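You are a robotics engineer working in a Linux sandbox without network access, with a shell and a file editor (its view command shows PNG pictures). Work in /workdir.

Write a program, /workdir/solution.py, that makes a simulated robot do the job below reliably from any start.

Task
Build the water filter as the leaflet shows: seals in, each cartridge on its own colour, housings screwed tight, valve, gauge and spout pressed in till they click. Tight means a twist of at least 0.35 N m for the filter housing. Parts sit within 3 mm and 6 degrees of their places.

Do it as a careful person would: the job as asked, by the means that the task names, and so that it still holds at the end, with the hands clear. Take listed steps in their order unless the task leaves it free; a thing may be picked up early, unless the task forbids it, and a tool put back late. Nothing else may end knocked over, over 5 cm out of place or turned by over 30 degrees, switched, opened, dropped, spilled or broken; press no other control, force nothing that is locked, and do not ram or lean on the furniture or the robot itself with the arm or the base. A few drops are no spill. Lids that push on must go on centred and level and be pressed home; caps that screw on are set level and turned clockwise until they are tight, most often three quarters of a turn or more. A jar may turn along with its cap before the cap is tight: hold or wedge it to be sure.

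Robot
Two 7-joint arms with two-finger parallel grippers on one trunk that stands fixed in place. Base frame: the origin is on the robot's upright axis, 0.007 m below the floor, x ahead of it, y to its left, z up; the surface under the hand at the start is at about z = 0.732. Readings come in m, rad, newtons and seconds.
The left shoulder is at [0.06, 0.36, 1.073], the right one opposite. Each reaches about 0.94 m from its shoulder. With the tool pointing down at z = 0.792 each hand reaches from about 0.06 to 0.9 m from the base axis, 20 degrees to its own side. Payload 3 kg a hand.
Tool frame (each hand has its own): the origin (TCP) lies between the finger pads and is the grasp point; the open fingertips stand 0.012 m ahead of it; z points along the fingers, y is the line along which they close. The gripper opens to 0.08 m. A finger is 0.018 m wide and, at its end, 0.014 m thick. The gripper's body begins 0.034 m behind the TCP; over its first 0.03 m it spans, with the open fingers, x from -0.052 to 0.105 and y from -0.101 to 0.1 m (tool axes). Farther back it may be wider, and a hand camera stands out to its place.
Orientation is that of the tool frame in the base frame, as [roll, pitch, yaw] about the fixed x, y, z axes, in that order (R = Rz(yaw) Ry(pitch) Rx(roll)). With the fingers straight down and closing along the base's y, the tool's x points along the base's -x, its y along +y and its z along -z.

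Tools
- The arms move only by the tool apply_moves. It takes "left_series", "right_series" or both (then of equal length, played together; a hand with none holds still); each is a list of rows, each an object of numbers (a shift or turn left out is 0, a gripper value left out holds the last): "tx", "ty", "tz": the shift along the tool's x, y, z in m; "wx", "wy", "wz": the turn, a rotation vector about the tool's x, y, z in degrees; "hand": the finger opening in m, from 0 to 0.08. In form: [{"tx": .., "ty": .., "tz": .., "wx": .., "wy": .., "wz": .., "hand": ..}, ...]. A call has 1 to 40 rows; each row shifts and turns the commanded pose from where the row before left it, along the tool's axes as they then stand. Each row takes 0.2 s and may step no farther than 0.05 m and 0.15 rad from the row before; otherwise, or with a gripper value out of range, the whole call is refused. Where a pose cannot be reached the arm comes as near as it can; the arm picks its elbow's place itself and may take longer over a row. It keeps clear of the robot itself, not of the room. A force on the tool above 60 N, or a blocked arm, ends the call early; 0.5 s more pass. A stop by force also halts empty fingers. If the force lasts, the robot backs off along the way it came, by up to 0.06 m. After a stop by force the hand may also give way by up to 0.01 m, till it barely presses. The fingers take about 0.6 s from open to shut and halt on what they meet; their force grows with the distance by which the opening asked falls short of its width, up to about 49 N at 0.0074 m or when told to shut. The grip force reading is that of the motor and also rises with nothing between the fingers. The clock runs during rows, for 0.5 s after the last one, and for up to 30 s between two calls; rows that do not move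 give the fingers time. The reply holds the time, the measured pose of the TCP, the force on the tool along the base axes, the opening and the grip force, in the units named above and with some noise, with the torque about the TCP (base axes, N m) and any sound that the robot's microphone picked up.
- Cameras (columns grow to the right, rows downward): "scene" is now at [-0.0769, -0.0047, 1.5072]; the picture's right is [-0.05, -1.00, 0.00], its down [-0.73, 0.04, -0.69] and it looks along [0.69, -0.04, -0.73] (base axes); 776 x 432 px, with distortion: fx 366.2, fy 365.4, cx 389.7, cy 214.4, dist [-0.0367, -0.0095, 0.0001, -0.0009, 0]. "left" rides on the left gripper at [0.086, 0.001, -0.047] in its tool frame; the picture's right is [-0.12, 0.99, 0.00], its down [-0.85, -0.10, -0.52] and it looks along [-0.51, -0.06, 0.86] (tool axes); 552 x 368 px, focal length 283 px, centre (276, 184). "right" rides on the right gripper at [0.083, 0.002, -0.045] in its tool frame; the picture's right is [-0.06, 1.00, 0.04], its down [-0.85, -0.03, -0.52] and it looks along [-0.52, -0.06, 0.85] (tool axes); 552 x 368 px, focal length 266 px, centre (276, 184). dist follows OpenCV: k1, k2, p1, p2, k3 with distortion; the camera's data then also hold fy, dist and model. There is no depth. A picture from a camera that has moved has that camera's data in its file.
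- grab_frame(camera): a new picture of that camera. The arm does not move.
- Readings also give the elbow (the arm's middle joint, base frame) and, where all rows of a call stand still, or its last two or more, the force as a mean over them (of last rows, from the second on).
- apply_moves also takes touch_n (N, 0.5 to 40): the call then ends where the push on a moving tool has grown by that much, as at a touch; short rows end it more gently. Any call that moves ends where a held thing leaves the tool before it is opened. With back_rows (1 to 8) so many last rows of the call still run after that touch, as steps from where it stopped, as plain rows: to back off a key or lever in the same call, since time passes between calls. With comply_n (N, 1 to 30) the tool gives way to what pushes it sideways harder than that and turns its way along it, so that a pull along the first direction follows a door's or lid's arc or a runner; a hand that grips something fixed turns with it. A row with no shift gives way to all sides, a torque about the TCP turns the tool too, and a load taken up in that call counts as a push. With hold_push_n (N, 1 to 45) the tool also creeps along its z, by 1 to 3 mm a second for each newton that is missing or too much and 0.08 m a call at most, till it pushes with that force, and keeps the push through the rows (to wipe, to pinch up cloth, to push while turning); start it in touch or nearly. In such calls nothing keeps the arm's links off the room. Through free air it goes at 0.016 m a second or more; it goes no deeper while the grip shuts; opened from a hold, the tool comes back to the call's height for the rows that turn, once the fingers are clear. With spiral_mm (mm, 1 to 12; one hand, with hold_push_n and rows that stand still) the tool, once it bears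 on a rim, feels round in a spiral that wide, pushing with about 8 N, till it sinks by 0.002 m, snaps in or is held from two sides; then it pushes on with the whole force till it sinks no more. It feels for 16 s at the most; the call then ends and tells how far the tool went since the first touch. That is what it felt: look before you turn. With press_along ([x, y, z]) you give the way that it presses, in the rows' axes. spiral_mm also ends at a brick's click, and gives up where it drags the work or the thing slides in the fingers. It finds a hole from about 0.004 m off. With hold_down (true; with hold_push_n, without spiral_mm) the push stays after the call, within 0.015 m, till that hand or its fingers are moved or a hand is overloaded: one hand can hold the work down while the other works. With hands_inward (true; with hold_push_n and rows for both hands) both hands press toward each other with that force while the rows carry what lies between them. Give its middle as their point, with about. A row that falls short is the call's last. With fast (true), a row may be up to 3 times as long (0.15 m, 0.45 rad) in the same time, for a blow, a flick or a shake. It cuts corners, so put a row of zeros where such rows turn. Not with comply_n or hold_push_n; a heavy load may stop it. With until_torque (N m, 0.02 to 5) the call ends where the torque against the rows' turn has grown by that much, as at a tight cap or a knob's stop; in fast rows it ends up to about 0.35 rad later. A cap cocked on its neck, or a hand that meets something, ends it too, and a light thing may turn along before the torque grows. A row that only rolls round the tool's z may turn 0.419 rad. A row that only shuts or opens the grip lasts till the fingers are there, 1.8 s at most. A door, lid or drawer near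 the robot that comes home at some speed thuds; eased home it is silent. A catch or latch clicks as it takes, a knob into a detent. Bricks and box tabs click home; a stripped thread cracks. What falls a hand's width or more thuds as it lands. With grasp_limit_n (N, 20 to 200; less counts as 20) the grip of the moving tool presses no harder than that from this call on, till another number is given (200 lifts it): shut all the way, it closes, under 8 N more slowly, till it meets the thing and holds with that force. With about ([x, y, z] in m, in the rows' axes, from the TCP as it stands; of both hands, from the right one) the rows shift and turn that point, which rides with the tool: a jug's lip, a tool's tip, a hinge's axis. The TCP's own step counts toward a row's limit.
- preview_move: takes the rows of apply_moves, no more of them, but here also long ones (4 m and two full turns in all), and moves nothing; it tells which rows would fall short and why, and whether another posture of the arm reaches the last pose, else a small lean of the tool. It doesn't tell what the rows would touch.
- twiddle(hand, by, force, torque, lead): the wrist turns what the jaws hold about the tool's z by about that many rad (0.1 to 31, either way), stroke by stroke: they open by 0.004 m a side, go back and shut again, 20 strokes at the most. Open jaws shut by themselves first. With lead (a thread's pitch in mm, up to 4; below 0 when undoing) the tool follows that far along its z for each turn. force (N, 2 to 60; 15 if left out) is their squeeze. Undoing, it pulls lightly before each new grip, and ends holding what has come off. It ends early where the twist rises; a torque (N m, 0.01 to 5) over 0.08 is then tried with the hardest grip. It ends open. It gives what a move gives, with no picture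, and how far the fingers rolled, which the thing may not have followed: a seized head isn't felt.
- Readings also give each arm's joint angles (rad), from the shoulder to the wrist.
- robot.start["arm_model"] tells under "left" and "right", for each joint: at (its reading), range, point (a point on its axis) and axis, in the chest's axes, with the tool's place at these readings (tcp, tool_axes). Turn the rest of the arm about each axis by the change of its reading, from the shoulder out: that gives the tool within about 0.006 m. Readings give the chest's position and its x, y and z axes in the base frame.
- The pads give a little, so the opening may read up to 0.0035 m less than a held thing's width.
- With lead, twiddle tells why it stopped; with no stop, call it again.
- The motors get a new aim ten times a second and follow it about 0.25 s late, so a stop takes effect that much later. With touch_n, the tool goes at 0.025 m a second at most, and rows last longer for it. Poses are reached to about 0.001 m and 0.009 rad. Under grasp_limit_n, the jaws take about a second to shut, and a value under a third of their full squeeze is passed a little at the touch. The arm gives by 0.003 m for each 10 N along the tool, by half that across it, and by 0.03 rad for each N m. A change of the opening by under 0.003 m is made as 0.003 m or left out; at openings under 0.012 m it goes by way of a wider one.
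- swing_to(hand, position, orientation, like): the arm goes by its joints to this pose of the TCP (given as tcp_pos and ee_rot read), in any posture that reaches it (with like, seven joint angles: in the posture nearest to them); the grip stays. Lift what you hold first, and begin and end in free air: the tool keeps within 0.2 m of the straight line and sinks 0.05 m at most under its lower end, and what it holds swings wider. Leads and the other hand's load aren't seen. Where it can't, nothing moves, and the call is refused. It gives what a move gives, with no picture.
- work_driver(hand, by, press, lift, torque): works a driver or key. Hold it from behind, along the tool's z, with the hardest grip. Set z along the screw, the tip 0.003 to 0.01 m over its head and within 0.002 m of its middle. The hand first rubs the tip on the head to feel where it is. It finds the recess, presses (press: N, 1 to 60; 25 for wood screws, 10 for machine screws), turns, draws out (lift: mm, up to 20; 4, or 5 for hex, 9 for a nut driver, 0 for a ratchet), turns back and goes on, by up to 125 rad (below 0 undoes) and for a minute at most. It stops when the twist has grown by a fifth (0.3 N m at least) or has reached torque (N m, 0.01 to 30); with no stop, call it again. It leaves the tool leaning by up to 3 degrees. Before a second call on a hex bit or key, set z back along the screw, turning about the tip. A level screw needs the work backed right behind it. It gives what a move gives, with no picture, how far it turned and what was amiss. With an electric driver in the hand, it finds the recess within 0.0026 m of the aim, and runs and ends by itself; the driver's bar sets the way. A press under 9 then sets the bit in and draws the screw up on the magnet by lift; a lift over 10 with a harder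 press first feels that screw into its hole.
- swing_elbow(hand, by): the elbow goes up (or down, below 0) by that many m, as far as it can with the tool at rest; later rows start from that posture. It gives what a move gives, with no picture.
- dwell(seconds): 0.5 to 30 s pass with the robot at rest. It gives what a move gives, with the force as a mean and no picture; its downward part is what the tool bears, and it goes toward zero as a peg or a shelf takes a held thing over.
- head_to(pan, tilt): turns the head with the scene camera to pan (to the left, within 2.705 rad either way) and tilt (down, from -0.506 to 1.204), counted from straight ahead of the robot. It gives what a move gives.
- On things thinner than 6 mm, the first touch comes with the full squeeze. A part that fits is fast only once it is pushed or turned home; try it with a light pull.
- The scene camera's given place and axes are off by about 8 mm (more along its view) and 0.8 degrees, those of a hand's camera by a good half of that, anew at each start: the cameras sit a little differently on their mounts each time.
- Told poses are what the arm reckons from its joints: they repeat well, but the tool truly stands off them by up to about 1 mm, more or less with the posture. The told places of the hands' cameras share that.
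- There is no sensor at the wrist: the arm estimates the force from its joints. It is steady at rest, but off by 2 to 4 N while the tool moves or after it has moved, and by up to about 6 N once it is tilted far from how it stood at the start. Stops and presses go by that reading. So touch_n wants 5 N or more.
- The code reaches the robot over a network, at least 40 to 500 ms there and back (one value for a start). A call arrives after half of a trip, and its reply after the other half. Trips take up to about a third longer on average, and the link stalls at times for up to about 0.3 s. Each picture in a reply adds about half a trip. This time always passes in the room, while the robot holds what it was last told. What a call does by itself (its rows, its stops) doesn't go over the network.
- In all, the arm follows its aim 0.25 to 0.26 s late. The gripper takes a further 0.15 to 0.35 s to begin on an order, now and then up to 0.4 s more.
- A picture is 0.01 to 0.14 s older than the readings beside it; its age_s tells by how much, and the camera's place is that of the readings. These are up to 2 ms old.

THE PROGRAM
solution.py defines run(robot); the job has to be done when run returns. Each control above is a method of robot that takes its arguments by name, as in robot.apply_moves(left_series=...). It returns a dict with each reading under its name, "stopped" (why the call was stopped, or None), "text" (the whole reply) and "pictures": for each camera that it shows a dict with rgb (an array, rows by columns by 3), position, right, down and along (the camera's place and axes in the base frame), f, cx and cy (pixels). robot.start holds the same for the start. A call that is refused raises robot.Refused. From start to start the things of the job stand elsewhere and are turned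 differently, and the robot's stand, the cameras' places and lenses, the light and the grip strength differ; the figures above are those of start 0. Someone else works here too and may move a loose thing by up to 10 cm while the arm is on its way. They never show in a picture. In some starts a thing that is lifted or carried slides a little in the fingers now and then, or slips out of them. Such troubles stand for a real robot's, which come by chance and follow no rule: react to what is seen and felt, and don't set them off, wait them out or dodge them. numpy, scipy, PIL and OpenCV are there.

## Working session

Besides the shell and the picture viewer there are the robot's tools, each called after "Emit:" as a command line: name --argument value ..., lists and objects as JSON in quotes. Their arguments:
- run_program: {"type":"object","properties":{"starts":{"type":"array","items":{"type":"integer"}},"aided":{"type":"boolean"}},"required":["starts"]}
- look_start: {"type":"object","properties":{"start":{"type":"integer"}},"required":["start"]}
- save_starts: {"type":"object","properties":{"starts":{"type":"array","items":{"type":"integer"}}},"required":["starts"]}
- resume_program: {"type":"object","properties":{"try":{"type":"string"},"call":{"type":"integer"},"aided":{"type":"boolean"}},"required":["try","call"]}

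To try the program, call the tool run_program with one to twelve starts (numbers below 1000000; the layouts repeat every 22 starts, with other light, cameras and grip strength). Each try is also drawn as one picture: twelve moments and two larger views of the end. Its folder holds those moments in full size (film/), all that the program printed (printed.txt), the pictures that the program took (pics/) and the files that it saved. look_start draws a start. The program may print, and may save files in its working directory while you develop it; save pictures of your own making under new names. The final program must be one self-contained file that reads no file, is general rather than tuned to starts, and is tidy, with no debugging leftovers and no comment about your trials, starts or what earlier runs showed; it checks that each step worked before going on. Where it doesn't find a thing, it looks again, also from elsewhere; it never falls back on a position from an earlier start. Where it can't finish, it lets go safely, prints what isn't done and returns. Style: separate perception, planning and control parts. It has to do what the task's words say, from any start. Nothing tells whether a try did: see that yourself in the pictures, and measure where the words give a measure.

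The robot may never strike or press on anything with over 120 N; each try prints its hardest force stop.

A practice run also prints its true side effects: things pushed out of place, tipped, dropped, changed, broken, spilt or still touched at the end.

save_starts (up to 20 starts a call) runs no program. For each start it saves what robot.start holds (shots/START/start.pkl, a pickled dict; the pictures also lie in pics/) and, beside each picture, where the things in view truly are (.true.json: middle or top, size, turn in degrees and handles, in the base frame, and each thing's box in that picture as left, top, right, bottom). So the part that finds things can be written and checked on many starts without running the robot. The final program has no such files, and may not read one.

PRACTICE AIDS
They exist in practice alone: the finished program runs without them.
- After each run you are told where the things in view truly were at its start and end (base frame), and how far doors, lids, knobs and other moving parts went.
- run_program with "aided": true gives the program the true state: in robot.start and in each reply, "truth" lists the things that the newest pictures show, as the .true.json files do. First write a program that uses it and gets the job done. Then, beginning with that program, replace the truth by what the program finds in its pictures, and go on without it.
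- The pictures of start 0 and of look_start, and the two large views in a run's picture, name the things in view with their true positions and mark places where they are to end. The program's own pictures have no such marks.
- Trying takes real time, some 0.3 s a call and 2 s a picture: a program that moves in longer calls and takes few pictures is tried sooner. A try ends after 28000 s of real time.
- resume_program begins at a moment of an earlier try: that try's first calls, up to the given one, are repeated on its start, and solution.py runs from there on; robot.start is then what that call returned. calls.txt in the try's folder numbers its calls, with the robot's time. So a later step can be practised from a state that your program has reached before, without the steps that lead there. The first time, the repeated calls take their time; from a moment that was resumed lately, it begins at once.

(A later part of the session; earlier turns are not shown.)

```bash
cd /workdir && cat src/v_skills.py
```

```text
PRESS_GRASP = replace(FINGERTIPS, frame=raised(FINGERTIPS.frame, 4 * MM))
CAP_GRASPS = [grasp for grasp in HOUSING.grasps if grasp.tilt < DEG]
STROKE, FREE_TURN = 4.3, 11.0
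SNUG, TIGHT = 0.45, 0.7
HOVER = 3 * MM
TAPS = MM * np.vstack([1.7 * heading(circle(6)), 3.2 * heading(circle(10))])
TRIALS = 8


class Handler:
    """Takes, moves and leaves things."""

    def __init__(self, robot):
        self.rig, self.world = Rig(robot), World(NOMINAL_TABLE)
        self.planner = Planner(self.world, self.rig.limbs)
        self.tactician, self.mover = Tactician(self.planner), Mover(self.rig, self.planner)
        self.scout = Scout(self.rig, self.tactician, self.mover)

    def come_to(self, thing, hold, opening):
        """Brings the open hand before a thing and looks at it; gives the hold's poses for where it truly is."""
        self.rig.grip(hold.hand, opening)
        self.mover.go(hold.hand, hold.joints[0], hold.tools[0], hold.joints)
        expected = thing.pose
        self.scout.refresh(thing, [self.scout.view(hold.hand)])
        return thing.pose @ inverse(expected) @ hold.tools

    def close_on(self, thing, hold, tool):
        rig, hand = self.rig, hold.hand
        rig.limbs[hand].grasp = hold.grasp
        if rig.line(hand, *(backed(tool, distance) for distance in mm(40, 6, 4, 2, 0)), touch_n=FEEL):
            rig.feel(hand, tool, step=2 * MM)
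        if gap(rig.limbs[hand].tool, tool)[0] > 4 * MM:
            raise Failure(f"the fingers met something on their way to the {thing.kind.name}")
        if not -4 * MM < rig.grip(hand, 0) - hold.grasp.width < 3 * MM:
            raise Failure(f"the {thing.kind.name} is not properly between the fingers")

    def let_go(self, hand):
        limb = self.rig.limbs[hand]
        opening = max(limb.grasp.release, limb.opening + 6 * MM)
        limb.load = limb.grasp = None
        if limb.opening > EMPTY:
            self.rig.grip(hand, opening)
        self.rig.line(hand, backed(limb.tool, APPROACH))

    def take(self, thing, hold):
        tools = self.come_to(thing, hold, hold.grasp.opening)
        self.close_on(thing, hold, raised(tools[1], -hold.grasp.sink))
        self.rig.limbs[hold.hand].load = thing
        if self.rig.line(hold.hand, tools[2], step=0.015):
            raise Failure(f"the {thing.kind.name} did not come along")

    def set_down(self, hold):
        self.mover.go(hold.hand, hold.joints[2], hold.tools[2], hold.joints)
        self.rig.feel(hold.hand, raised(hold.tools[1], 8 * MM), BUMP)
        self.rig.feel(hold.hand, raised(hold.tools[1], -1 * MM), step=2 * MM)
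        self.let_go(hold.hand)

    def free_hands(self):
        """Lets go of what is gripped where it stands, and sets down what is carried."""
        for hand, limb in self.rig.limbs.items():
            if limb.load:
                height = limb.load.kind.lowest(limb.load.pose) - self.world.table
                self.rig.line(hand, raised(limb.tool, np.clip(0.15 - height, 0, 0.11)), step=0.02)
                hold = self.tactician.unloading(hand)
                if hold:
                    self.set_down(hold)
                else:
                    self.rig.feel(hand, raised(limb.tool, -height - 0.11), step=2 * MM)
            if limb.grasp:
                self.let_go(hand)

    def shove(self, thing):
        """Pushes a thing that the fingers cannot get round into the open, if there is a way."""
        rig, hold = self.rig, self.tactician.shove(thing)
        if hold:
            rig.grip(hold.hand, 0)
            self.mover.go(hold.hand, hold.joints[0], hold.tools[0], hold.joints)
            if not rig.feel(hold.hand, hold.tools[1]):
                rig.feel(hold.hand, hold.tools[-2])
            rig.line(hold.hand, backed(rig.limbs[hold.hand].tool, APPROACH))

    def draw_base(self, handle, hold):
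        """Moves the base by a handle, with its weight taken off the table."""
        base, limb = self.world.base, self.rig.limbs[hold.hand]
        tools = self.come_to(base, hold, hold.grasp.release)
        self.close_on(handle, hold, tools[1])
        start = limb.tool
        self.rig.line(hold.hand, *raised(tools[1:-1], (4 if handle is base else 9) * MM), tools[-2], step=8 * MM)
        end = limb.tool @ inverse(start) @ base.pose
        self.world.move_base(flat_pose(*place(end)[:2], self.world.table, bearing(end[:3, 0])))
        self.let_go(hold.hand)
        self.scout.refind_base(self.scout.circle_base())


class Builder(Handler):
    """Puts the filter together."""

    def __init__(self, robot):
        super().__init__(robot)
        self.parts, self.done, self.screwed, self.clicked = {}, [], set(), set()
        self.latest, self.loosened = None, False

    def choose(self, seat, reluctance):
        """A loose part for a seat, the hold to take it in, and the hold to set it down in if it has to be taken anew.

        Where the tall spout keeps the hands from another fitting, it is stood loosely in its port ahead of time.
        """
        loose = self.world.loose(seat.kind)
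        if seat.kind is HOUSING:
            loose.sort(key=lambda thing: -self.tactician.taking(thing).costs.min())
        loose.sort(key=lambda thing: seat.distance(self.world.base, thing) > 0.06)
        for thing in loose:
            self.latest = thing
            if seat.kind in FITTINGS and not self.scout.relocate(thing):
                raise Failure(f"the {seat.name} is not where it was")
            hold, detour = self.tactician.pick(thing, seat, reluctance)
            if hold:
                return thing, hold, detour
        if loose and seat.kind in (VALVE, GAUGE) and SPOUT_PORT not in self.parts:
            self.set_in(self.fetch(SPOUT_PORT), SPOUT_PORT)
            return self.choose(seat, reluctance)
        if loose:
            self.shove(self.latest)
        raise Failure(f"no {seat.kind.name} can be {'taken as it lies' if loose else 'seen'}")

    def fetch(self, seat):
        """Gets a part into a hand that can set it into the seat, and gives that hand."""
        for detours in range(4):
            thing, hold, detour = self.choose(seat, DETOUR * detours)
            self.take(thing, hold)
            if not detour:
                return hold.hand
            self.set_down(detour)
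        raise Failure(f"the {seat.kind.name} cannot be got into a useful hold")

    def bring_over(self, hand, seat):
        """Carries a part over its seat; gives its turn about the seat's axis, and the watcher if the other hand can watch."""
        limb = self.rig.limbs[hand]
        for _ in range(3):
            hold = self.tactician.seating(limb.load, seat, [limb.grasp]).best(only(hand))
            if not hold:
                break
            spin = inverse(seat.frame(self.world.base, seat.loose)) @ hold.frame
            self.mover.go(hand, hold.joints[2], hold.tools[2], hold.joints)
            watcher = self.scout.watch(hold, seat)
            self.scout.measure_load(hand, watcher)
            shift, turn = gap(hold.grasp.frame, limb.grasp.frame)
            if shift < 5 * MM and turn < 8 * DEG:
                return spin, watcher
        raise Failure(f"the {seat.kind.name} has slid too far in the fingers")

    def line_up(self, hand, seat, spin, watcher):
        """Brings a part's foot straight over the mouth of its seat. A seal, being limp, may hang as it does."""
        limb, base, start = self.rig.limbs[hand], self.world.base, self.world.base.pose
        for _ in range(4):
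            spin = pose(axes=(inverse(base.pose) @ limb.load.pose)[:3, :3]) if seat.kind is SEAL else spin
            heights = (max(self.height(limb.load), seat.mouth + 5 * MM), seat.mouth + 5 * MM)
            aims = [self.rig.aim_for(hand, seat.frame(base, height) @ spin @ limb.grasp.frame) for height in heights]
            if self.rig.line(hand, *aims, touch_n=BUMP) and self.rig.feel(hand, aims[1], BUMP):
                raise Failure(f"the {seat.kind.name} met something on its way down")
            self.scout.measure_load(hand, watcher)
            if gap(start, base.pose)[0] > 10 * MM:
                raise Failure(f"the base moves away under the {seat.kind.name}")
            miss = inverse(seat.frame(base, heights[1]) @ spin) @ limb.load.pose
            if norm(miss[:2, 3]) < 1 * MM and (seat.kind is SEAL or angle_between(miss[:3, 2], EZ) < 2 * DEG):
                break

    def height(self, part):
        return part.pose[2, 3] - self.world.base.pose[2, 3]

    def finger_room(self, hand):
        """How far a hand may sink before its fingers come close to the collars."""
        limb = self.rig.limbs[hand]
        balls = carried(limb.tool, finger_balls(limb.opening))
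        return (balls[:, 2] - balls[:, 3]).min() - self.world.table - COLLAR_TOP - 2 * MM

    def lower_into(self, hand, seat, gently):
        """Lowers a part into its seat, feeling for the hole if need be: in a spiral, or gently by taps that cannot press it home."""
        rig, part, above = self.rig, self.rig.limbs[hand].load, self.rig.aims[hand]
        drop = max(seat.loose + (HOVER if seat.kind in FITTINGS else -8 * MM) - self.height(part), -self.finger_room(hand))
        rig.feel(hand, raised(above, drop), step=1.5 * MM)
        for aim in shifted(above, TAPS) if gently else ():
            if self.height(part) > seat.inside:
                rig.line(hand, raised(rig.aims[hand], aim[2, 3] - rig.aims[hand][2, 3]), aim)
                rig.feel(hand, raised(aim, drop), step=1.5 * MM)
        if self.height(part) > seat.inside and not gently:
            rig.feel_for_hole(hand, 3 * MM)

    def set_in(self, hand, seat):
        """Sets the part that a hand holds loosely into its seat. A fitting must not click while it faces the wrong way."""
        rig, part = self.rig, self.rig.limbs[hand].load
        spin, watcher = self.bring_over(hand, seat)
        astray = seat.kind in FITTINGS and (seat.kind.round or spin[0, 0] < 0.999)
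        along_pads = unit(np.cross(EZ, (spin @ rig.limbs[hand].grasp.frame)[:3, 1]))
        for index, offset in enumerate(mm(0, 0, 2.5, -2.5, 5, -5)):
            self.line_up(hand, seat, shifted(spin, offset * along_pads), watcher)
            above = rig.aims[hand]
            self.lower_into(hand, seat, gently=astray and index == 0)
            if self.height(part) < seat.inside and norm(place(rig.limbs[hand].tool - above)[:2]) < 4.5 * MM:
                self.parts[seat] = part
                rig.limbs[hand].load = None
                self.world.mount(part)
                return self.let_go(hand)
            rig.line(hand, above)
            self.scout.measure_load(hand, watcher)
        raise Failure(f"the {seat.name} does not go in")

    def put_home(self, part, seat, height):
        part.pose = seat.frame(self.world.base, height) @ turned(EZ, -self.twist(part))
        self.world.mount(part)

    def twist(self, part):
        """The turn that would bring a part in line with the base."""
        return angle_about(EZ, part.pose[:3, 0], self.world.base.pose[:3, 0])

    def check_seated(self, part, seat):
        self.put_home(part, seat, seat.home)
        self.scout.inspect(part, seat)
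        if self.height(part) - seat.home > 3.5 * MM:
            raise Failure(f"the {seat.name} sits too high")
        self.put_home(part, seat, seat.home)

    def centre_seal(self, hand, above):
        """Closes the fingers to a seal's width just over its collar, which pushes it off the rim."""
        self.rig.line(hand, above)
        self.rig.grip(hand, 76 * MM)
        self.rig.line(hand, raised(above, -1 * MM - self.finger_room(hand)), step=3 * MM)
        self.rig.grip(hand, 58 * MM)
        self.rig.grip(hand, 64 * MM)
        self.rig.line(hand, above)
        self.rig.grip(hand, PRESS_GRASP.opening)

    def press_seal(self, seal, seat):
        """Pushes a seal down with both fingertips, crosswise by turns, till they have met the floor twice running."""
        top, floored = seat.mouth + 3 * MM, 0
        self.put_home(seal, seat, top)
        hold, _ = self.tactician.stroke(seal, np.pi / 2, [PRESS_GRASP])
        tools = self.come_to(self.world.base, hold, PRESS_GRASP.opening)[1:-1]
        limb = self.rig.limbs[hold.hand]
        for way, force in zip([tools[:1]] + [tools, tools[::-1]] * 3, (25, 25, 32, 36, 36, 36, 36)):
            self.rig.line(hold.hand, *way)
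            bottom = raised(way[-1], seat.home - top)
            self.rig.press(hold.hand, bottom, force)
            short = limb.tool[2, 3] - bottom[2, 3]
            floored = floored + 1 if short < 2 * MM else 0
            if floored == 2:
                break
            if short > 8 * MM:
                self.centre_seal(hold.hand, way[-1])
        self.rig.line(hold.hand, way[-1], backed(way[-1], APPROACH))
        if floored < 2:
            raise Failure("the seal does not go down")

    def tighten(self, hand, seat, room, eyes):
        """Turns a gripped housing on slowly, bearing down on it so that the base stays put.

        It is tight once the twist has stopped it twice running, or once the base turns along even so.
        Tells whether that came about within the room that the wrist has.
        """
        snug = False
        while room > 0.1:
            self.rig.bear_down(hand, 18)
            angle, step, torque = (0.2, 0.025, TIGHT) if snug else (0.6, 0.05, SNUG)
            rolled, stopped = self.rig.roll(hand, min(room, angle), step, until_torque=torque)
            if self.scout.base_turn(eyes, seat, rolled) > 4 * DEG or stopped and snug:
                return True
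            room, snug = room - max(rolled, step), stopped
        return False

    def screw(self, housing, seat):
        """Turns a housing down its thread, stroke by stroke, till it is tight."""
        rig, lean = self.rig, housing.pose[:3, 2] * (1, 1, 0)
        self.put_home(housing, seat, np.clip(self.height(housing), seat.home, seat.loose))
        hold, stroke = self.tactician.stroke(housing, -STROKE, CAP_GRASPS)
        hand, stroke = hold.hand, -stroke
        start = self.come_to(self.world.base, hold, hold.grasp.release)[1]
        eyes = [hand, other(hand)] if self.scout.watch(hold, seat) else [hand]
        if norm(lean) > 4.5 * DEG:
            self.close_on(housing, hold, shifted(start, HOUSING_HEIGHT * lean))
            rig.line(hand, raised(start, 5 * MM), start, step=3 * MM)
        else:
            self.close_on(housing, hold, start)
        free = FREE_TURN * (seat not in self.screwed)
        self.screwed.add(seat)
        for _ in range(int(2 * FREE_TURN / stroke) + 2):
            if free > 0.1:
                rig.bear_down(hand, 6)
                rolled, stopped = rig.roll(hand, free / np.ceil(free / stroke), until_torque=TIGHT)
                free = 0.0 if stopped else free - rolled
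            elif self.tighten(hand, seat, stroke, eyes):
                return self.let_go(hand)
            rig.grip(hand, hold.grasp.release)
            level = max(rig.limbs[hand].tool[2, 3], (seat.frame(self.world.base, seat.home) @ hold.grasp.frame)[2, 3])
            rolled = (angle_about(-EZ, start[:3, 0], rig.aims[hand][:3, 0]) + 1) % (2 * np.pi) - 1
            rig.line(hand, raised(start, level - start[2, 3]) @ turned(EZ, rolled))
            rig.roll(hand, -rolled)
            rig.grip(hand, 0)
        raise Failure("the housing does not come tight")

    def press_fitting(self, part, seat):
        """Turns a fitting in its port, stroke by stroke and a little lifted, till it faces as in the leaflet, and presses it home."""
        self.put_home(part, seat, seat.loose)
        for _ in range(12):
            self.scout.inspect(part, seat)
            self.put_home(part, seat, seat.loose)
            twist = self.twist(part)
            hold, angle = self.tactician.stroke(part, twist, part.kind.grasps)
            tools = self.come_to(self.world.base, hold, hold.grasp.release)
            self.close_on(part, hold, tools[1])
            self.rig.line(hold.hand, *raised(tools[1:-1], HOVER + 1 * MM), raised(tools[-2], HOVER / 2), step=1.5 * MM)
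            part.pose = part.pose @ turned(EZ, angle)
            self.world.mount(part)
            if abs(twist) < 8 * DEG and angle == twist:
                self.rig.press_till_click(hold.hand)
                if not self.rig.clicks:
                    raise Failure(f"the {seat.name} did not click")
                self.clicked.add(seat)
                return self.let_go(hold.hand)
            self.let_go(hold.hand)
        raise Failure(f"the {seat.name} cannot be turned the right way")

    def make_reachable(self, seat):
        """Moves the base where the work is hard to reach: by a collar or a port at first, later by the middle housing."""
        kinds = FITTINGS if seat.kind in FITTINGS else (HOUSING,)
        seats = [ahead for ahead in SEATS if ahead.kind in kinds and ahead not in self.done]
        handle = self.parts[HANDLE] if HANDLE in self.done else self.world.base
        hold = self.tactician.drag(handle, seats)
        if hold:
            self.loosened = HANDLE in self.done
            self.draw_base(handle, hold)
        if self.loosened and self.tactician.overreach(self.world.base.pose[None], [HANDLE])[0] < 3:
            self.screw(self.parts[HANDLE], HANDLE)
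            self.loosened = False

    def fill(self, seat):
        self.make_reachable(seat)
        if seat not in self.parts:
            self.set_in(self.fetch(seat), seat)
        part = self.parts[seat]
        if seat.kind is SEAL:
            self.press_seal(part, seat)
        elif seat.kind is HOUSING:
            self.screw(part, seat)
        elif seat.kind in FITTINGS and seat not in self.clicked:
            self.press_fitting(part, seat)
        self.check_seated(part, seat)

    def recover(self, seat):
        self.free_hands()
        self.world.mounted.pop(self.parts.pop(seat, None), None)
        part = self.scout.review((self.latest or self.world.base).middle, seat)
        if part:
            self.parts[seat] = part
            self.world.mount(part)

    def attempt(self, seat):
        self.rig.clicks, self.planner.mishaps = 0, []
        for trial in range(TRIALS):
            try:
                if trial:
                    self.recover(seat)
                return self.fill(seat)
            except Failure as failure:
                print(f"{seat.name}: {failure}")
                self.planner.mishaps += [limb.tool for limb in self.rig.limbs.values() if limb.grasp]
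        raise Failure(f"the {seat.name} could not be fitted")

    def build(self):
        self.scout.take_stock()
        for seat in SEATS:
            self.attempt(seat)
            self.done.append(seat)

    def withdraw(self):
        self.free_hands()
        for hand in HANDS * 2:
            self.mover.park(hand)


def run(robot):
    builder = Builder(robot)
    for step in (builder.build, builder.withdraw):
        try:
            step()
        except Failure as failure:
            print(f"Stopped: {failure}.")
    undone = [seat.name for seat in SEATS if seat not in builder.done]
    print(f"Not done: {', '.join(undone)}." if undone else "The water filter is built.")
```

```bash
cd /workdir && cat src/t_rig.py src/u_scout.py
```

```text
# ======================================================================================
# Control
# ======================================================================================

ROW_SHIFT, ROW_TURN, ROW_ROLL, CALL_ROWS = 0.045, 0.14, 0.41, 40
GIVE = 0.15 * MM
FEEL, BUMP = 8.0, 12.0
EMPTY = 1.5 * MM


class Refusal(Failure):
    """The robot would not do what it was told."""


def plain(values):
    return [float(value) for value in values]


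def row(shift=(0, 0, 0), turn=(0, 0, 0)):
    return dict(zip(("tx", "ty", "tz", "wx", "wy", "wz"), plain([*shift, *np.degrees(turn)])))


def rows_between(start, end, step=ROW_SHIFT):
    distance, angle = gap(start, end)
    poses = blend(start, end, np.linspace(0, 1, int(max(distance / step, angle / ROW_TURN)) + 2))
    return [row(place(move), rotvec(move[:3, :3])) for move in inverse(poses[:-1]) @ poses[1:]]


class Rig:
    """The robot's controls in terms of poses; keeps the limbs up to date with every reply."""

    def __init__(self, robot):
        self.robot, self.clicks = robot, 0
        self.limbs = {hand: Limb(Arm(robot.start, hand), None, None, 0.0) for hand in HANDS}
        self.note(robot.start)
        self.aims = {hand: limb.tool for hand, limb in self.limbs.items()}

    def note(self, reply):
        self.reply = reply
        self.clicks += any("heard" in line and ("snap" in line or "click" in line) for line in reply["text"].lower().splitlines())
        for hand, limb in self.limbs.items():
            limb.joints, limb.opening = np.array(reply[f"{hand}_joint angles"]), reply[f"{hand}_width"]
            limb.put(pose(reply[f"{hand}_tcp_pos"], Rotation.from_euler("xyz", reply[f"{hand}_ee_rot"]).as_matrix()))

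    def force(self, hand):
        return np.array(self.reply[f"{hand}_contact_force"])

    def call(self, name, **arguments):
        try:
            self.note(getattr(self.robot, name)(**arguments))
        except self.robot.Refused as refusal:
            raise Refusal(f"{name} was refused: {refusal}") from None
        for hand, limb in self.limbs.items():
            if limb.load and (limb.opening < EMPTY or "left the tool" in str(self.reply["stopped"])):
                lost, limb.load, limb.opening, self.aims[hand] = limb.load, None, 0.0, limb.tool
                raise Failure(f"the {lost.kind.name} slipped out of the fingers")
        return self.reply["stopped"]

    def swing(self, hand, joints, tool=None, splits=4):
        """Goes to a posture by the joints, in pieces short enough for the hand and its load to keep to the planned way."""
        limb = self.limbs[hand]
        tool = limb.arm.tool(joints) if tool is None else tool
        way = place(limb.arm.tool(limb.joints + np.linspace(0, 1, 9)[:, None] * (joints - limb.joints)))
        bulge = norm(np.cross(way - way[0], unit(way[-1] - way[0]))).max()
        dip, most = min(way[0, 2], way[-1, 2]) - way[:, 2].min(), 0.95 if limb.load else np.inf
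        if bulge < 0.12 and dip < 0.03 and np.abs(joints - limb.joints).max() < most and self.try_swing(hand, joints, tool):
            self.aims[hand] = limb.tool if self.reply["stopped"] else tool
        elif not splits:
            self.line(hand, tool)
        else:
            self.swing(hand, (limb.joints + joints) / 2, None, splits - 1)
            self.swing(hand, joints, tool, splits - 1)
        if self.reply["stopped"]:
            raise Failure(f"the {hand} arm was stopped on its way: {self.reply['stopped']}")

    def try_swing(self, hand, joints, tool):
        try:
            self.call("swing_to", hand=hand, position=plain(place(tool)), like=plain(joints),
                      orientation=plain(Rotation.from_matrix(tool[:3, :3]).as_euler("xyz")))
        except Refusal:
            return False
        return True

    def play(self, hand, rows, **options):
        """Runs rows and tells why they were stopped, if they were."""
        for start in range(0, len(rows), CALL_ROWS):
            if self.call("apply_moves", **{f"{hand}_series": rows[start:start + CALL_ROWS]}, **options):
                break
        return self.reply["stopped"]

    def line(self, hand, *goals, step=ROW_SHIFT, **options):
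        """Moves the tool straight from pose to pose and tells why it was stopped, if it was."""
        rows = [piece for start, end in zip((self.aims[hand], *goals), goals) for piece in rows_between(start, end, step)]
        stopped = self.play(hand, rows, **options)
        self.aims[hand] = self.limbs[hand].tool if stopped else goals[-1]
        return stopped

    def feel(self, hand, goal, force=FEEL, step=ROW_SHIFT):
        """Moves the tool straight to a pose or till it touches something. A touch counts once it comes twice at one place."""
        for _ in range(5):
            before = self.limbs[hand].tool
            if not self.line(hand, goal, step=step, touch_n=force):
                return False
            if gap(before, self.limbs[hand].tool)[0] < 1.5 * MM:
                break
        return True

    def aim_for(self, hand, goal):
        """The aim that brings the tool to a nearby pose, given the little by which it now misses its aim."""
        return goal @ inverse(self.limbs[hand].tool) @ self.aims[hand]

    def feel_for_hole(self, hand, width):
        limb = self.limbs[hand]
        self.play(hand, [{}] * 3, hold_push_n=8, spiral_mm=width / MM, press_along=plain(-limb.tool[2, :3]))
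        self.aims[hand] = limb.tool

    def bear_down(self, hand, force):
        """Presses with a tool that points down and is held where it is."""
        aim = self.aims[hand]
        self.line(hand, raised(aim, self.limbs[hand].tool[2, 3] - aim[2, 3] - 3.3 * GIVE * force))

    def press(self, hand, goal, force):
        """Pushes a tool that points down towards a pose with about the given force."""
        self.line(hand, raised(goal, -2.3 * GIVE * force), step=2.5 * MM, touch_n=force)

    def press_till_click(self, hand):
        """Presses a gripped part straight down, harder step by step and yielding sideways, till it clicks or will not."""
        limb, start, idle, clicks = self.limbs[hand], self.aims[hand], self.force(hand), self.clicks
        origin, slant = place(limb.tool), -EZ
        for depth in np.arange(4, 40, 2.5) * MM:
            if self.line(hand, shifted(start, depth * slant)) or self.clicks > clicks or norm(self.force(hand)) > 50:
                break
            slant = slant + (GIVE * (self.force(hand) - idle) + origin - place(limb.tool)) * (1, 1, 0) / depth
        self.line(hand, raised(start, limb.tool[2, 3] - origin[2]))

    def roll(self, hand, angle, step=ROW_ROLL, **options):
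        """Rolls the tool about its own axis; tells how far it got and why it was stopped, if it was."""
        limb, count = self.limbs[hand], int(abs(angle) / step) + 1
        tool, wrist = limb.tool, limb.joints[6]
        stopped = self.play(hand, [row(turn=angle / count * EZ)] * count, **options)
        about_right = np.sign(angle) * abs(limb.joints[6] - wrist)
        rolled = about_right + wrap(angle_about(tool[:3, 2], tool[:3, 0], limb.tool[:3, 0]) - about_right)
        self.aims[hand] = limb.tool if stopped else self.aims[hand] @ turned(EZ, angle)
        return rolled, stopped

    def grip(self, hand, opening, **options):
        self.play(hand, [{"hand": float(np.clip(opening, 0, MAX_OPENING))}], **options)
        return self.limbs[hand].opening

    def picture(self, camera):
        return self.robot.grab_frame(camera=camera)["pictures"][camera]


class Mover:
    """Takes the arms through free space."""

    def __init__(self, rig, planner):
        self.rig, self.planner = rig, planner

    def follow(self, hand, joints, tool=None):
        route = self.planner.route(hand, joints)
        for index, posture in enumerate(route or (), 1):
            self.rig.swing(hand, posture, tool if index == len(route) else None)
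        return route is not None

    def park(self, hand):
        limb, rest = self.rig.limbs[hand], self.planner.rest_posture(hand)
        return limb.arm.travel(limb.joints, rest) < 0.05 or self.follow(hand, rest)

    def go(self, hand, joints, tool, then=()):
        """Goes to a posture. The other arm makes way, also for the postures that come then."""
        limbs = self.rig.limbs
        crowded = ball_gap(limbs[hand].balls(np.vstack([joints, *then])), limbs[other(hand)].balls()).min() < 0.012
        if crowded or not self.follow(hand, joints, tool):
            aside = self.park(other(hand)) or self.park(hand) and self.park(other(hand))
            if not (aside and self.follow(hand, joints, tool)):
                raise Failure(f"the {hand} arm finds no way")


NOMINAL_TABLE = 0.73
WHOLE_TABLE, WORK_AREA = ((0.22, -0.95), (1.2, 0.95)), ((0.25, -0.72), (1.05, 0.65))
STOCK = {BLOCK: 1, SEAL: 3, REST: 1, HOUSING: 3, **dict.fromkeys(CARTRIDGES.values(), 1), VALVE: 1, GAUGE: 1, SPOUT: 1}
SLIDES = np.array([np.eye(4), *pose(9 * MM * np.array([EX, -EX, EZ, -EZ, 2 * EZ])), *turned(EY, np.array(both_ways(12, 24)) * DEG)])
BARRELS = (HOUSING, *CARTRIDGES.values())


def in_hand(limb):
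    """The doubt about a load's pose. Pads on both sides of the spout's bend leave it no play but between them."""
    if limb.load.kind is SPOUT:
        flat = abs(limb.grasp.frame[1, 1]) > 0.9 and limb.grasp.frame[2, 3] > 0.118
        return Unknown(limb.load, (4, 0.4, 4), (0.3, 8, 1) if flat and limb.grasp.tilt < 55 * DEG else (4, 8, 4), limb.tool)
    lean = 1 if limb.load.kind in BARRELS else 3
    return Unknown(limb.load, (5, 1, 5), (lean, 8, lean), limb.tool)


def held_frame(limb):
    """The pose of a load in the tool's frame. A barrel's axis can only lie midway between the pads."""
    frame = inverse(limb.grasp.frame)
    if limb.load.kind in BARRELS:
        frame = pose(axes=rotation(np.cross(frame[:3, 2], unit(frame[:3, 2] * (1, 0, 1))))) @ frame
        frame[1, 3] = 0
    return frame


class Scout:
    """Takes pictures with the hands' cameras and keeps the world in step with them."""

    def __init__(self, rig, tactician, mover):
        self.rig, self.tactician, self.mover = rig, tactician, mover
        self.planner, self.world = tactician.planner, tactician.world
        self.cameras = {hand: Camera(inverse(limb.tool) @ camera_pose(rig.robot.start["pictures"][hand]))
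                        for hand, limb in rig.limbs.items()}

    def view(self, hand):
        limb, camera, picture = self.rig.limbs[hand], self.cameras[hand], self.rig.picture(hand)
        limb.put(camera_pose(picture) @ inverse(camera.mount))
        bare = replace(self.rig.limbs[other(hand)], load=None)
        return View(picture, camera, np.vstack([carried(limb.tool, finger_balls(limb.opening)), bare.balls()]))

    def post(self, hand, points, unlike=(), **wishes):
        """Brings a hand's camera to where it sees the points; tells whether that could be done."""
        mount = self.cameras[hand].mount
        for _ in range(3):
            stop = self.planner.viewpoint(hand, points, mount, unlike=unlike, **wishes)
            if stop is None or self.mover.follow(hand, stop.joints[0], stop.tools[0]):
                return stop is not None
            unlike = [*unlike, place(stop.tools[0] @ mount) - np.mean(points, axis=0)]
        return False

    def eye(self, hand):
        return self.rig.limbs[hand].tool @ self.cameras[hand].mount

    def survey(self, scatter=0.0):
        """Views from above that cover the table."""
        views = []
        for hand, side in zip(HANDS, (1, -1)):
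            self.mover.park(other(hand))
            for x, y in ((0.55, 0.62), (0.45, 0.36), (0.8, 0.36), (0.8, 0.1), (0.45, 0.1)):
                point = (x, side * y - 0.04, self.world.table) + scatter * heading(self.planner.random.uniform(-np.pi, np.pi))
                if self.post(hand, [point], distance=0.43, elevation=85 * DEG):
                    views.append(self.view(hand))
        return views

    def circle(self, hand, points, distance, elevations):
        """Views of some points from several sides, with the camera turned several ways."""
        views, sides, rights = [], [], []
        self.mover.park(other(hand))
        for elevation in elevations:
            if self.post(hand, points, distance=distance, elevation=elevation * DEG, unlike=sides, unrolled=rights):
                views.append(self.view(hand))
                sides.append(place(self.eye(hand)) - np.mean(points, axis=0))
                rights.append(self.eye(hand)[:3, 0])
        return views

    def circle_base(self):
        points = apply(self.world.base.pose, list(SOCKETS.values())) + COLLAR_TOP * EZ
        return [view for hand in HANDS[::-1] for view in self.circle(hand, points, 0.23, (35, 45, 75))]

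    def circle_spot(self, spot, distance):
        hand = min(HANDS, key=lambda hand: norm(self.rig.limbs[hand].arm.shoulder - spot))
        return self.circle(hand, [np.minimum(spot, (9, 9, self.world.table + 0.07))], distance, (85, 55, 55))

    def calibrate(self, views, height, *reaches):
        """Finds how the cameras truly sit on the hands, by the base, whose height is in doubt by so much."""
        base, told = self.world.base, [Unknown(camera, 4, 0.4) for camera in self.cameras.values()]
        for reach in reaches:
            fit([on_table(base, 15, 8, height, base.kind.wobble), *told], views, self.world.things, reach * MM)
        level, base.pose = base.pose[2, 3], raised(base.pose, self.world.table - base.pose[2, 3])
        self.world.set_table(level)
        return [View(view.picture, view.camera, view.balls) for view in views]

    def find_base(self, views):
        """Finds the base, and with it the table's height and how the cameras sit; tells whether it was found."""
        world, results = self.world, []
        world.things, level = [], world.table
        for _, base in Search(views, world, *WORK_AREA).candidates(BASE, [0])[:4]:
            world.things, world.table = [base], level
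            for camera in self.cameras.values():
                camera.pose = np.eye(4)
            fit([on_table(base, 30, height=12)], views, [], 25 * MM)
            self.calibrate(views, 12, 15, 5)
            results.append((credit(base, views, []), base, [camera.pose for camera in self.cameras.values()]))
        trust, base, poses = max(results, key=score_of, default=(0, None, None))
        if trust > DOUBTFUL:
            world.things, world.table = [base], base.pose[2, 3]
            for camera, frame in zip(self.cameras.values(), poses):
                camera.pose = frame
        return trust > DOUBTFUL

    def feel_table(self):
        """Finds the table's exact height by a light touch with the fingertips."""
        rig, world, hold = self.rig, self.world, self.tactician.probe()
        if hold:
            rig.grip(hold.hand, hold.grasp.opening)
            self.mover.go(hold.hand, hold.joints[0], hold.tools[0], hold.joints)
            rig.line(hold.hand, raised(hold.tools[1], 12 * MM), touch_n=BUMP)
            if rig.feel(hold.hand, raised(hold.tools[1], -14 * MM), step=1.2 * MM):
                rig.bear_down(hold.hand, 5)
                error = rig.limbs[hold.hand].tool[2, 3] - hold.tools[1][2, 3]
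                world.set_table(world.table + error * (abs(error) < 7 * MM))
            rig.line(hold.hand, hold.tools[0])

    def take_stock(self):
        """Finds everything on the table."""
        world, views = self.world, []
        for hand, tool in self.rig.aims.items():
            if tool[2, 3] < world.table + 0.35:
                self.rig.line(hand, raised(tool, world.table + 0.36 - tool[2, 3]))
        for scatter in (0, 0.08, 0.12):
            world.things, world.table = [Thing(UNSEEN, pose(NOMINAL_TABLE * EZ))], NOMINAL_TABLE
            views += self.survey(scatter)
            for camera in self.cameras.values():
                camera.grey = table_colour([view for view in views if view.camera is camera], world.table)
            if self.find_base(views):
                break
        else:
            raise Failure("the base is not to be seen")
        self.find_missing(self.calibrate(views, 12, 3))
        world.mark_extent()
        views = self.calibrate(self.circle_base() + views, 12, 16, 10, 6, 3)
        self.feel_table()
        views, earlier, world.things = self.calibrate(views, 0.01, 3, 2), world.things, [world.base]
        self.find_missing(views, earlier)
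        world.mark_extent()

    def review(self, spot, seat):
        """Finds everything anew, with a closer look at one spot; gives the part that sits in the seat, if one does."""
        world = self.world
        mouth = place(seat.frame(world.base, seat.mouth))
        close = self.circle_spot(mouth, 0.28)
        views = close + (self.circle_spot(spot, 0.33) if norm((spot - mouth)[:2]) > 0.1 else []) + self.survey(scatter=0.05)
        earlier = [thing for thing in world.things if thing.kind.lowest(thing.pose) < world.table + REST_TOP + 3 * MM]
        base, world.things = world.base, [*world.all_of(BASE, LEAFLET), *world.mounted]
        self.refind_base(views)
        self.find_missing(views, earlier)
        trust, part = Search(close, world, *WORK_AREA).in_seat(seat)
        complete = len(world.all_of(seat.kind)) == STOCK[seat.kind]
        rival = min(world.loose(seat.kind), key=lambda thing: credit(thing, views, world.things)) if complete else None
        if trust > (credit(rival, views, world.things) if rival else DOUBTFUL):
            world.forget(rival)
            world.things.append(part)
            return part
        self.track_down(seat.kind, views, spot)
        return next((seal for seal in world.loose(SEAL) if seat.kind is SEAL and seat.distance(base, seal) < 16 * MM), None)

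    def refind_base(self, views):
        """Finds the base, with all that sits on it, round the place where it should be."""
        world, base, expected = self.world, self.world.base, self.world.base.pose

        def try_out(frame, *reaches):
            world.move_base(frame)
            for reach in reaches:
                fit_resting(base, views, world.things, reach * MM, shift=1.5 * reach)
                world.follow_base()
            return credit(base, views, world.things), base.pose

        found = [try_out(expected, 8, 3)]
        if found[0][0] < 0.8 * CERTAIN:
            guesses = Search(views, World(world.table), base.middle - 0.25, base.middle + 0.25).candidates(BASE, [0])
            found += [try_out(guess.pose @ turn, 25, 12, 5) for _, guess in guesses[:4] for turn in turned(EZ, circle(2))]
        trust, frame = max(found, key=score_of)
        world.move_base(frame if trust > 0.75 * LIKELY else expected)
        if base.pose is expected:
            raise Failure("the base is not where it should be")

    def track_down(self, kind, views, spot):
        """Makes sure from close by of the loose things of a kind, and looks round a spot and elsewhere for one that is missing."""
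        world = self.world
        for thing in world.loose(kind):
            if credit(thing, views, world.things) < CERTAIN:
                self.relocate(thing)
        if len(world.all_of(kind)) < STOCK[kind]:
            guess = Search(views, world, spot - 0.25, spot + 0.25).find(kind)[1]
            for point in [spot, *([guess.middle] if guess else []), *Search(views, world, *WORK_AREA).patches(kind, 3)]:
                if len(world.all_of(kind)) < STOCK[kind]:
                    self.relocate(Thing(kind, flat_pose(*point[:2], world.table, 0.0) @ kind.rests[0]))

    def relocate(self, thing):
        """Finds a loose part anew from close by, or forgets it; tells whether it was found."""
        kind, views = thing.kind, self.circle_spot(thing.middle, 0.18 + thing.kind.reach)
        self.world.forget(thing)
        reach = 0.16 if kind is SPOUT else 0.11
        search = Search(views, self.world, thing.middle - reach, thing.middle + reach)
        trust, found = search.best([(1, replace(thing))], tilt=3 * kind.wobble)
        if kind is not SPOUT or trust < DOUBTFUL or thing.pose[2, 2] < 0.9:
            trust, found = max((1.2 * trust, found), search.find(kind), key=score_of)
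            if trust < 0.8 * CERTAIN:
                odd_trust, odd = search.tumbled(kind)
                trust, found = max((trust, found), (0.75 * odd_trust, odd), key=score_of)
        if trust > (DOUBTFUL if kind is SPOUT else 0.75 * LIKELY):
            thing.pose = found.pose
            self.world.things.append(thing)
        return thing in self.world.things

    def find_missing(self, views, earlier=()):
        """Finds what is not known; the places of things seen earlier are tried too. Leaflets come first if they show clearly."""
        world, stock = self.world, [(kind, count, DOUBTFUL) for kind, count in STOCK.items()]
        for kind, count, least in [(LEAFLET, 1, LIKELY), (LEAFLET, 2, CERTAIN), *stock, (LEAFLET, 2, DOUBTFUL)]:
            for _ in range(count - len(world.all_of(kind))):
                search = Search(views, world, *(WHOLE_TABLE if kind is LEAFLET else WORK_AREA))
                unmoved = search.best([(1, replace(thing)) for thing in earlier if thing.kind is kind])
                trust, thing = max(search.in_block() if kind is SPOUT else search.find(kind), unmoved, key=score_of)
                if trust > least:
                    world.things.append(thing)
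        world.clutter = Search(views, world, *WHOLE_TABLE).clutter()

    def refresh(self, thing, views, height=1.0):
        """Brings the pose of a thing that lies on the table or sits on the base up to date."""
        world = self.world
        if thing in world.mounted:
            self.refresh(world.base, views)
            fit([on_table(thing, 1, 15, height, 2)], views, world.things, 4 * MM)
            world.mount(thing)
        else:
            fit_resting(thing, views, world.things, 8 * MM)
            world.follow_base()
            if thing.kind is SPOUT:
                self.place_by_block(thing, views)
        if credit(thing, views, world.things) < UNLIKELY and support(thing, views, world.things) < 0.33:
            raise Failure(f"the {thing.kind.name} is not where it was")

    def place_by_block(self, spout, views):
        """Places a spout that stands in the block by the block, which shows far better than chrome."""
        for block in self.world.all_of(BLOCK):
            fit_resting(block, views, self.world.things, 4 * MM)
            spout.pose = next((frame for frame in block.pose @ SPOUT_IN_BLOCK
                               if norm(apply(frame, SPOUT.middle) - spout.middle) < 9 * MM), spout.pose)

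    def base_turn(self, hands, seat, most):
        """Finds how far the base has been turned clockwise about a seat, by the given angle at most; zero if it is hidden."""
        world, views, before = self.world, [self.view(hand) for hand in hands], self.world.base.pose

        def try_out(frame):
            world.move_base(frame)
            return credit(world.base, views, world.things), frame

        angles = np.arange(0, max(most, 0) + 2 * DEG, 1.5 * DEG)
        trust, frame = max(map(try_out, before @ pose(seat.spot) @ turned(EZ, -angles) @ pose(-seat.spot)), key=score_of)
        try_out(frame if trust > 0.7 * DOUBTFUL else before)
        if trust > 0.7 * DOUBTFUL:
            self.refresh(world.base, views)
        return angle_about(EZ, world.base.pose[:3, 0], before[:3, 0])

    def watch(self, hold, seat):
        """Brings the free hand's camera to where it sees a part enter its seat.

        Gives the means to post it anew for the same purpose, or None if it finds no place.
        """
        heights = mm(2, 14, 80, 120) if seat.kind in BARRELS else mm(2, 14, 40, 150) if seat.kind is SPOUT else mm(2, 14)
        points = place(seat.frame(self.world.base, seat.mouth)) + heights[:, None] * EZ
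        own_view = place(hold.tools[1] @ self.cameras[hold.hand].mount) - points[0]
        watcher = partial(self.post, other(hold.hand), points, elevation=28 * DEG, work=hold.joints)
        return watcher if watcher(unlike=[own_view, hold.tools[1][:3, 0]]) else None

    def fit_load(self, limb, views):
        """Fits a load, starting from each of the ways in which it may have slid."""
        load, known, found = limb.load, self.world.things, []
        for frame in limb.tool @ SLIDES @ held_frame(limb):
            load.pose = frame
            fit([in_hand(limb)], views, known, 5 * MM)
            trust = np.mean([support(load, [view], known) for view in views]) * (0.4 + likeness(load, views, known))
            shift, turn = gap(limb.grasp.frame, inverse(load.pose) @ limb.tool)
            found.append(((trust + 0.15) * np.exp(-shift / 0.05 - turn / (90 * DEG)) - 0.15, load.pose))
        trust, load.pose = max(found, key=score_of)
        if trust < UNLIKELY:
            raise Failure(f"the {load.kind.name} is not to be seen in the fingers")

    def measure_load(self, hand, watcher):
        """Measures how a hand holds its load and where the base stands against it. Chrome is watched from two sides."""
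        limb, world = self.rig.limbs[hand], self.world
        load, chrome = limb.load, limb.load.kind is SPOUT
        outside = [self.view(other(hand))] if watcher else []
        if chrome and watcher and watcher(unlike=[place(outside[0].pose) - place(load.pose)] * 2):
            outside.append(self.view(other(hand)))
        views = outside + [self.view(hand)]
        if not chrome:
            self.fit_load(limb, views)
        if in_view(world.base, views, world.things):
            self.refresh(world.base, views)
        unknowns = [in_hand(limb)] * (not chrome) + [on_table(world.base, 5, 3, 1.5, 0.01)]
        for view in outside:
            view.camera = replace(view.camera)
            unknowns.append(Unknown(view.camera, 0.8, 0.1))
        fit(unknowns, views, world.things, 3 * MM)
        foot = apply(load.pose, [25 * MM * EZ])
        if chrome and any(view.shows(foot) & world.visible(foot, place(view.pose), view.balls, slack=0.025) for view in views):
            fit_chrome(in_hand(limb), views, world.things)
        load.pose, world.base.pose = raised(np.array([load.pose, world.base.pose]), world.table - world.base.pose[2, 3])
        world.follow_base()
        limb.grasp = replace(limb.grasp, frame=inverse(load.pose) @ limb.tool)
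        return views

    def inspect(self, part, seat):
        """Measures from two sides how a part sits in its seat."""
        hand = min(HANDS, key=lambda hand: norm(place(self.rig.limbs[hand].tool) - part.middle))
        views = [self.view(hand)]
        top = apply(part.pose, part.kind.corners.max(0) * EZ)
        if self.post(hand, [top], distance=0.16, elevation=80 * DEG, unlike=[place(self.eye(hand)) - top]):
            views.append(self.view(hand))
        self.refresh(part, views, height=0.1 if part.kind is SPOUT else 5)
        if not seat.holds(self.world.base, part):
            raise Failure(f"the {seat.name} stands askew")
        if part.kind is GAUGE:
            turn = dial_turn(part, views)
            if turn is None:
                raise Failure("the gauge's needle is not to be seen")
            part.pose = part.pose @ turned(EZ, turn)
            self.world.mount(part)
```

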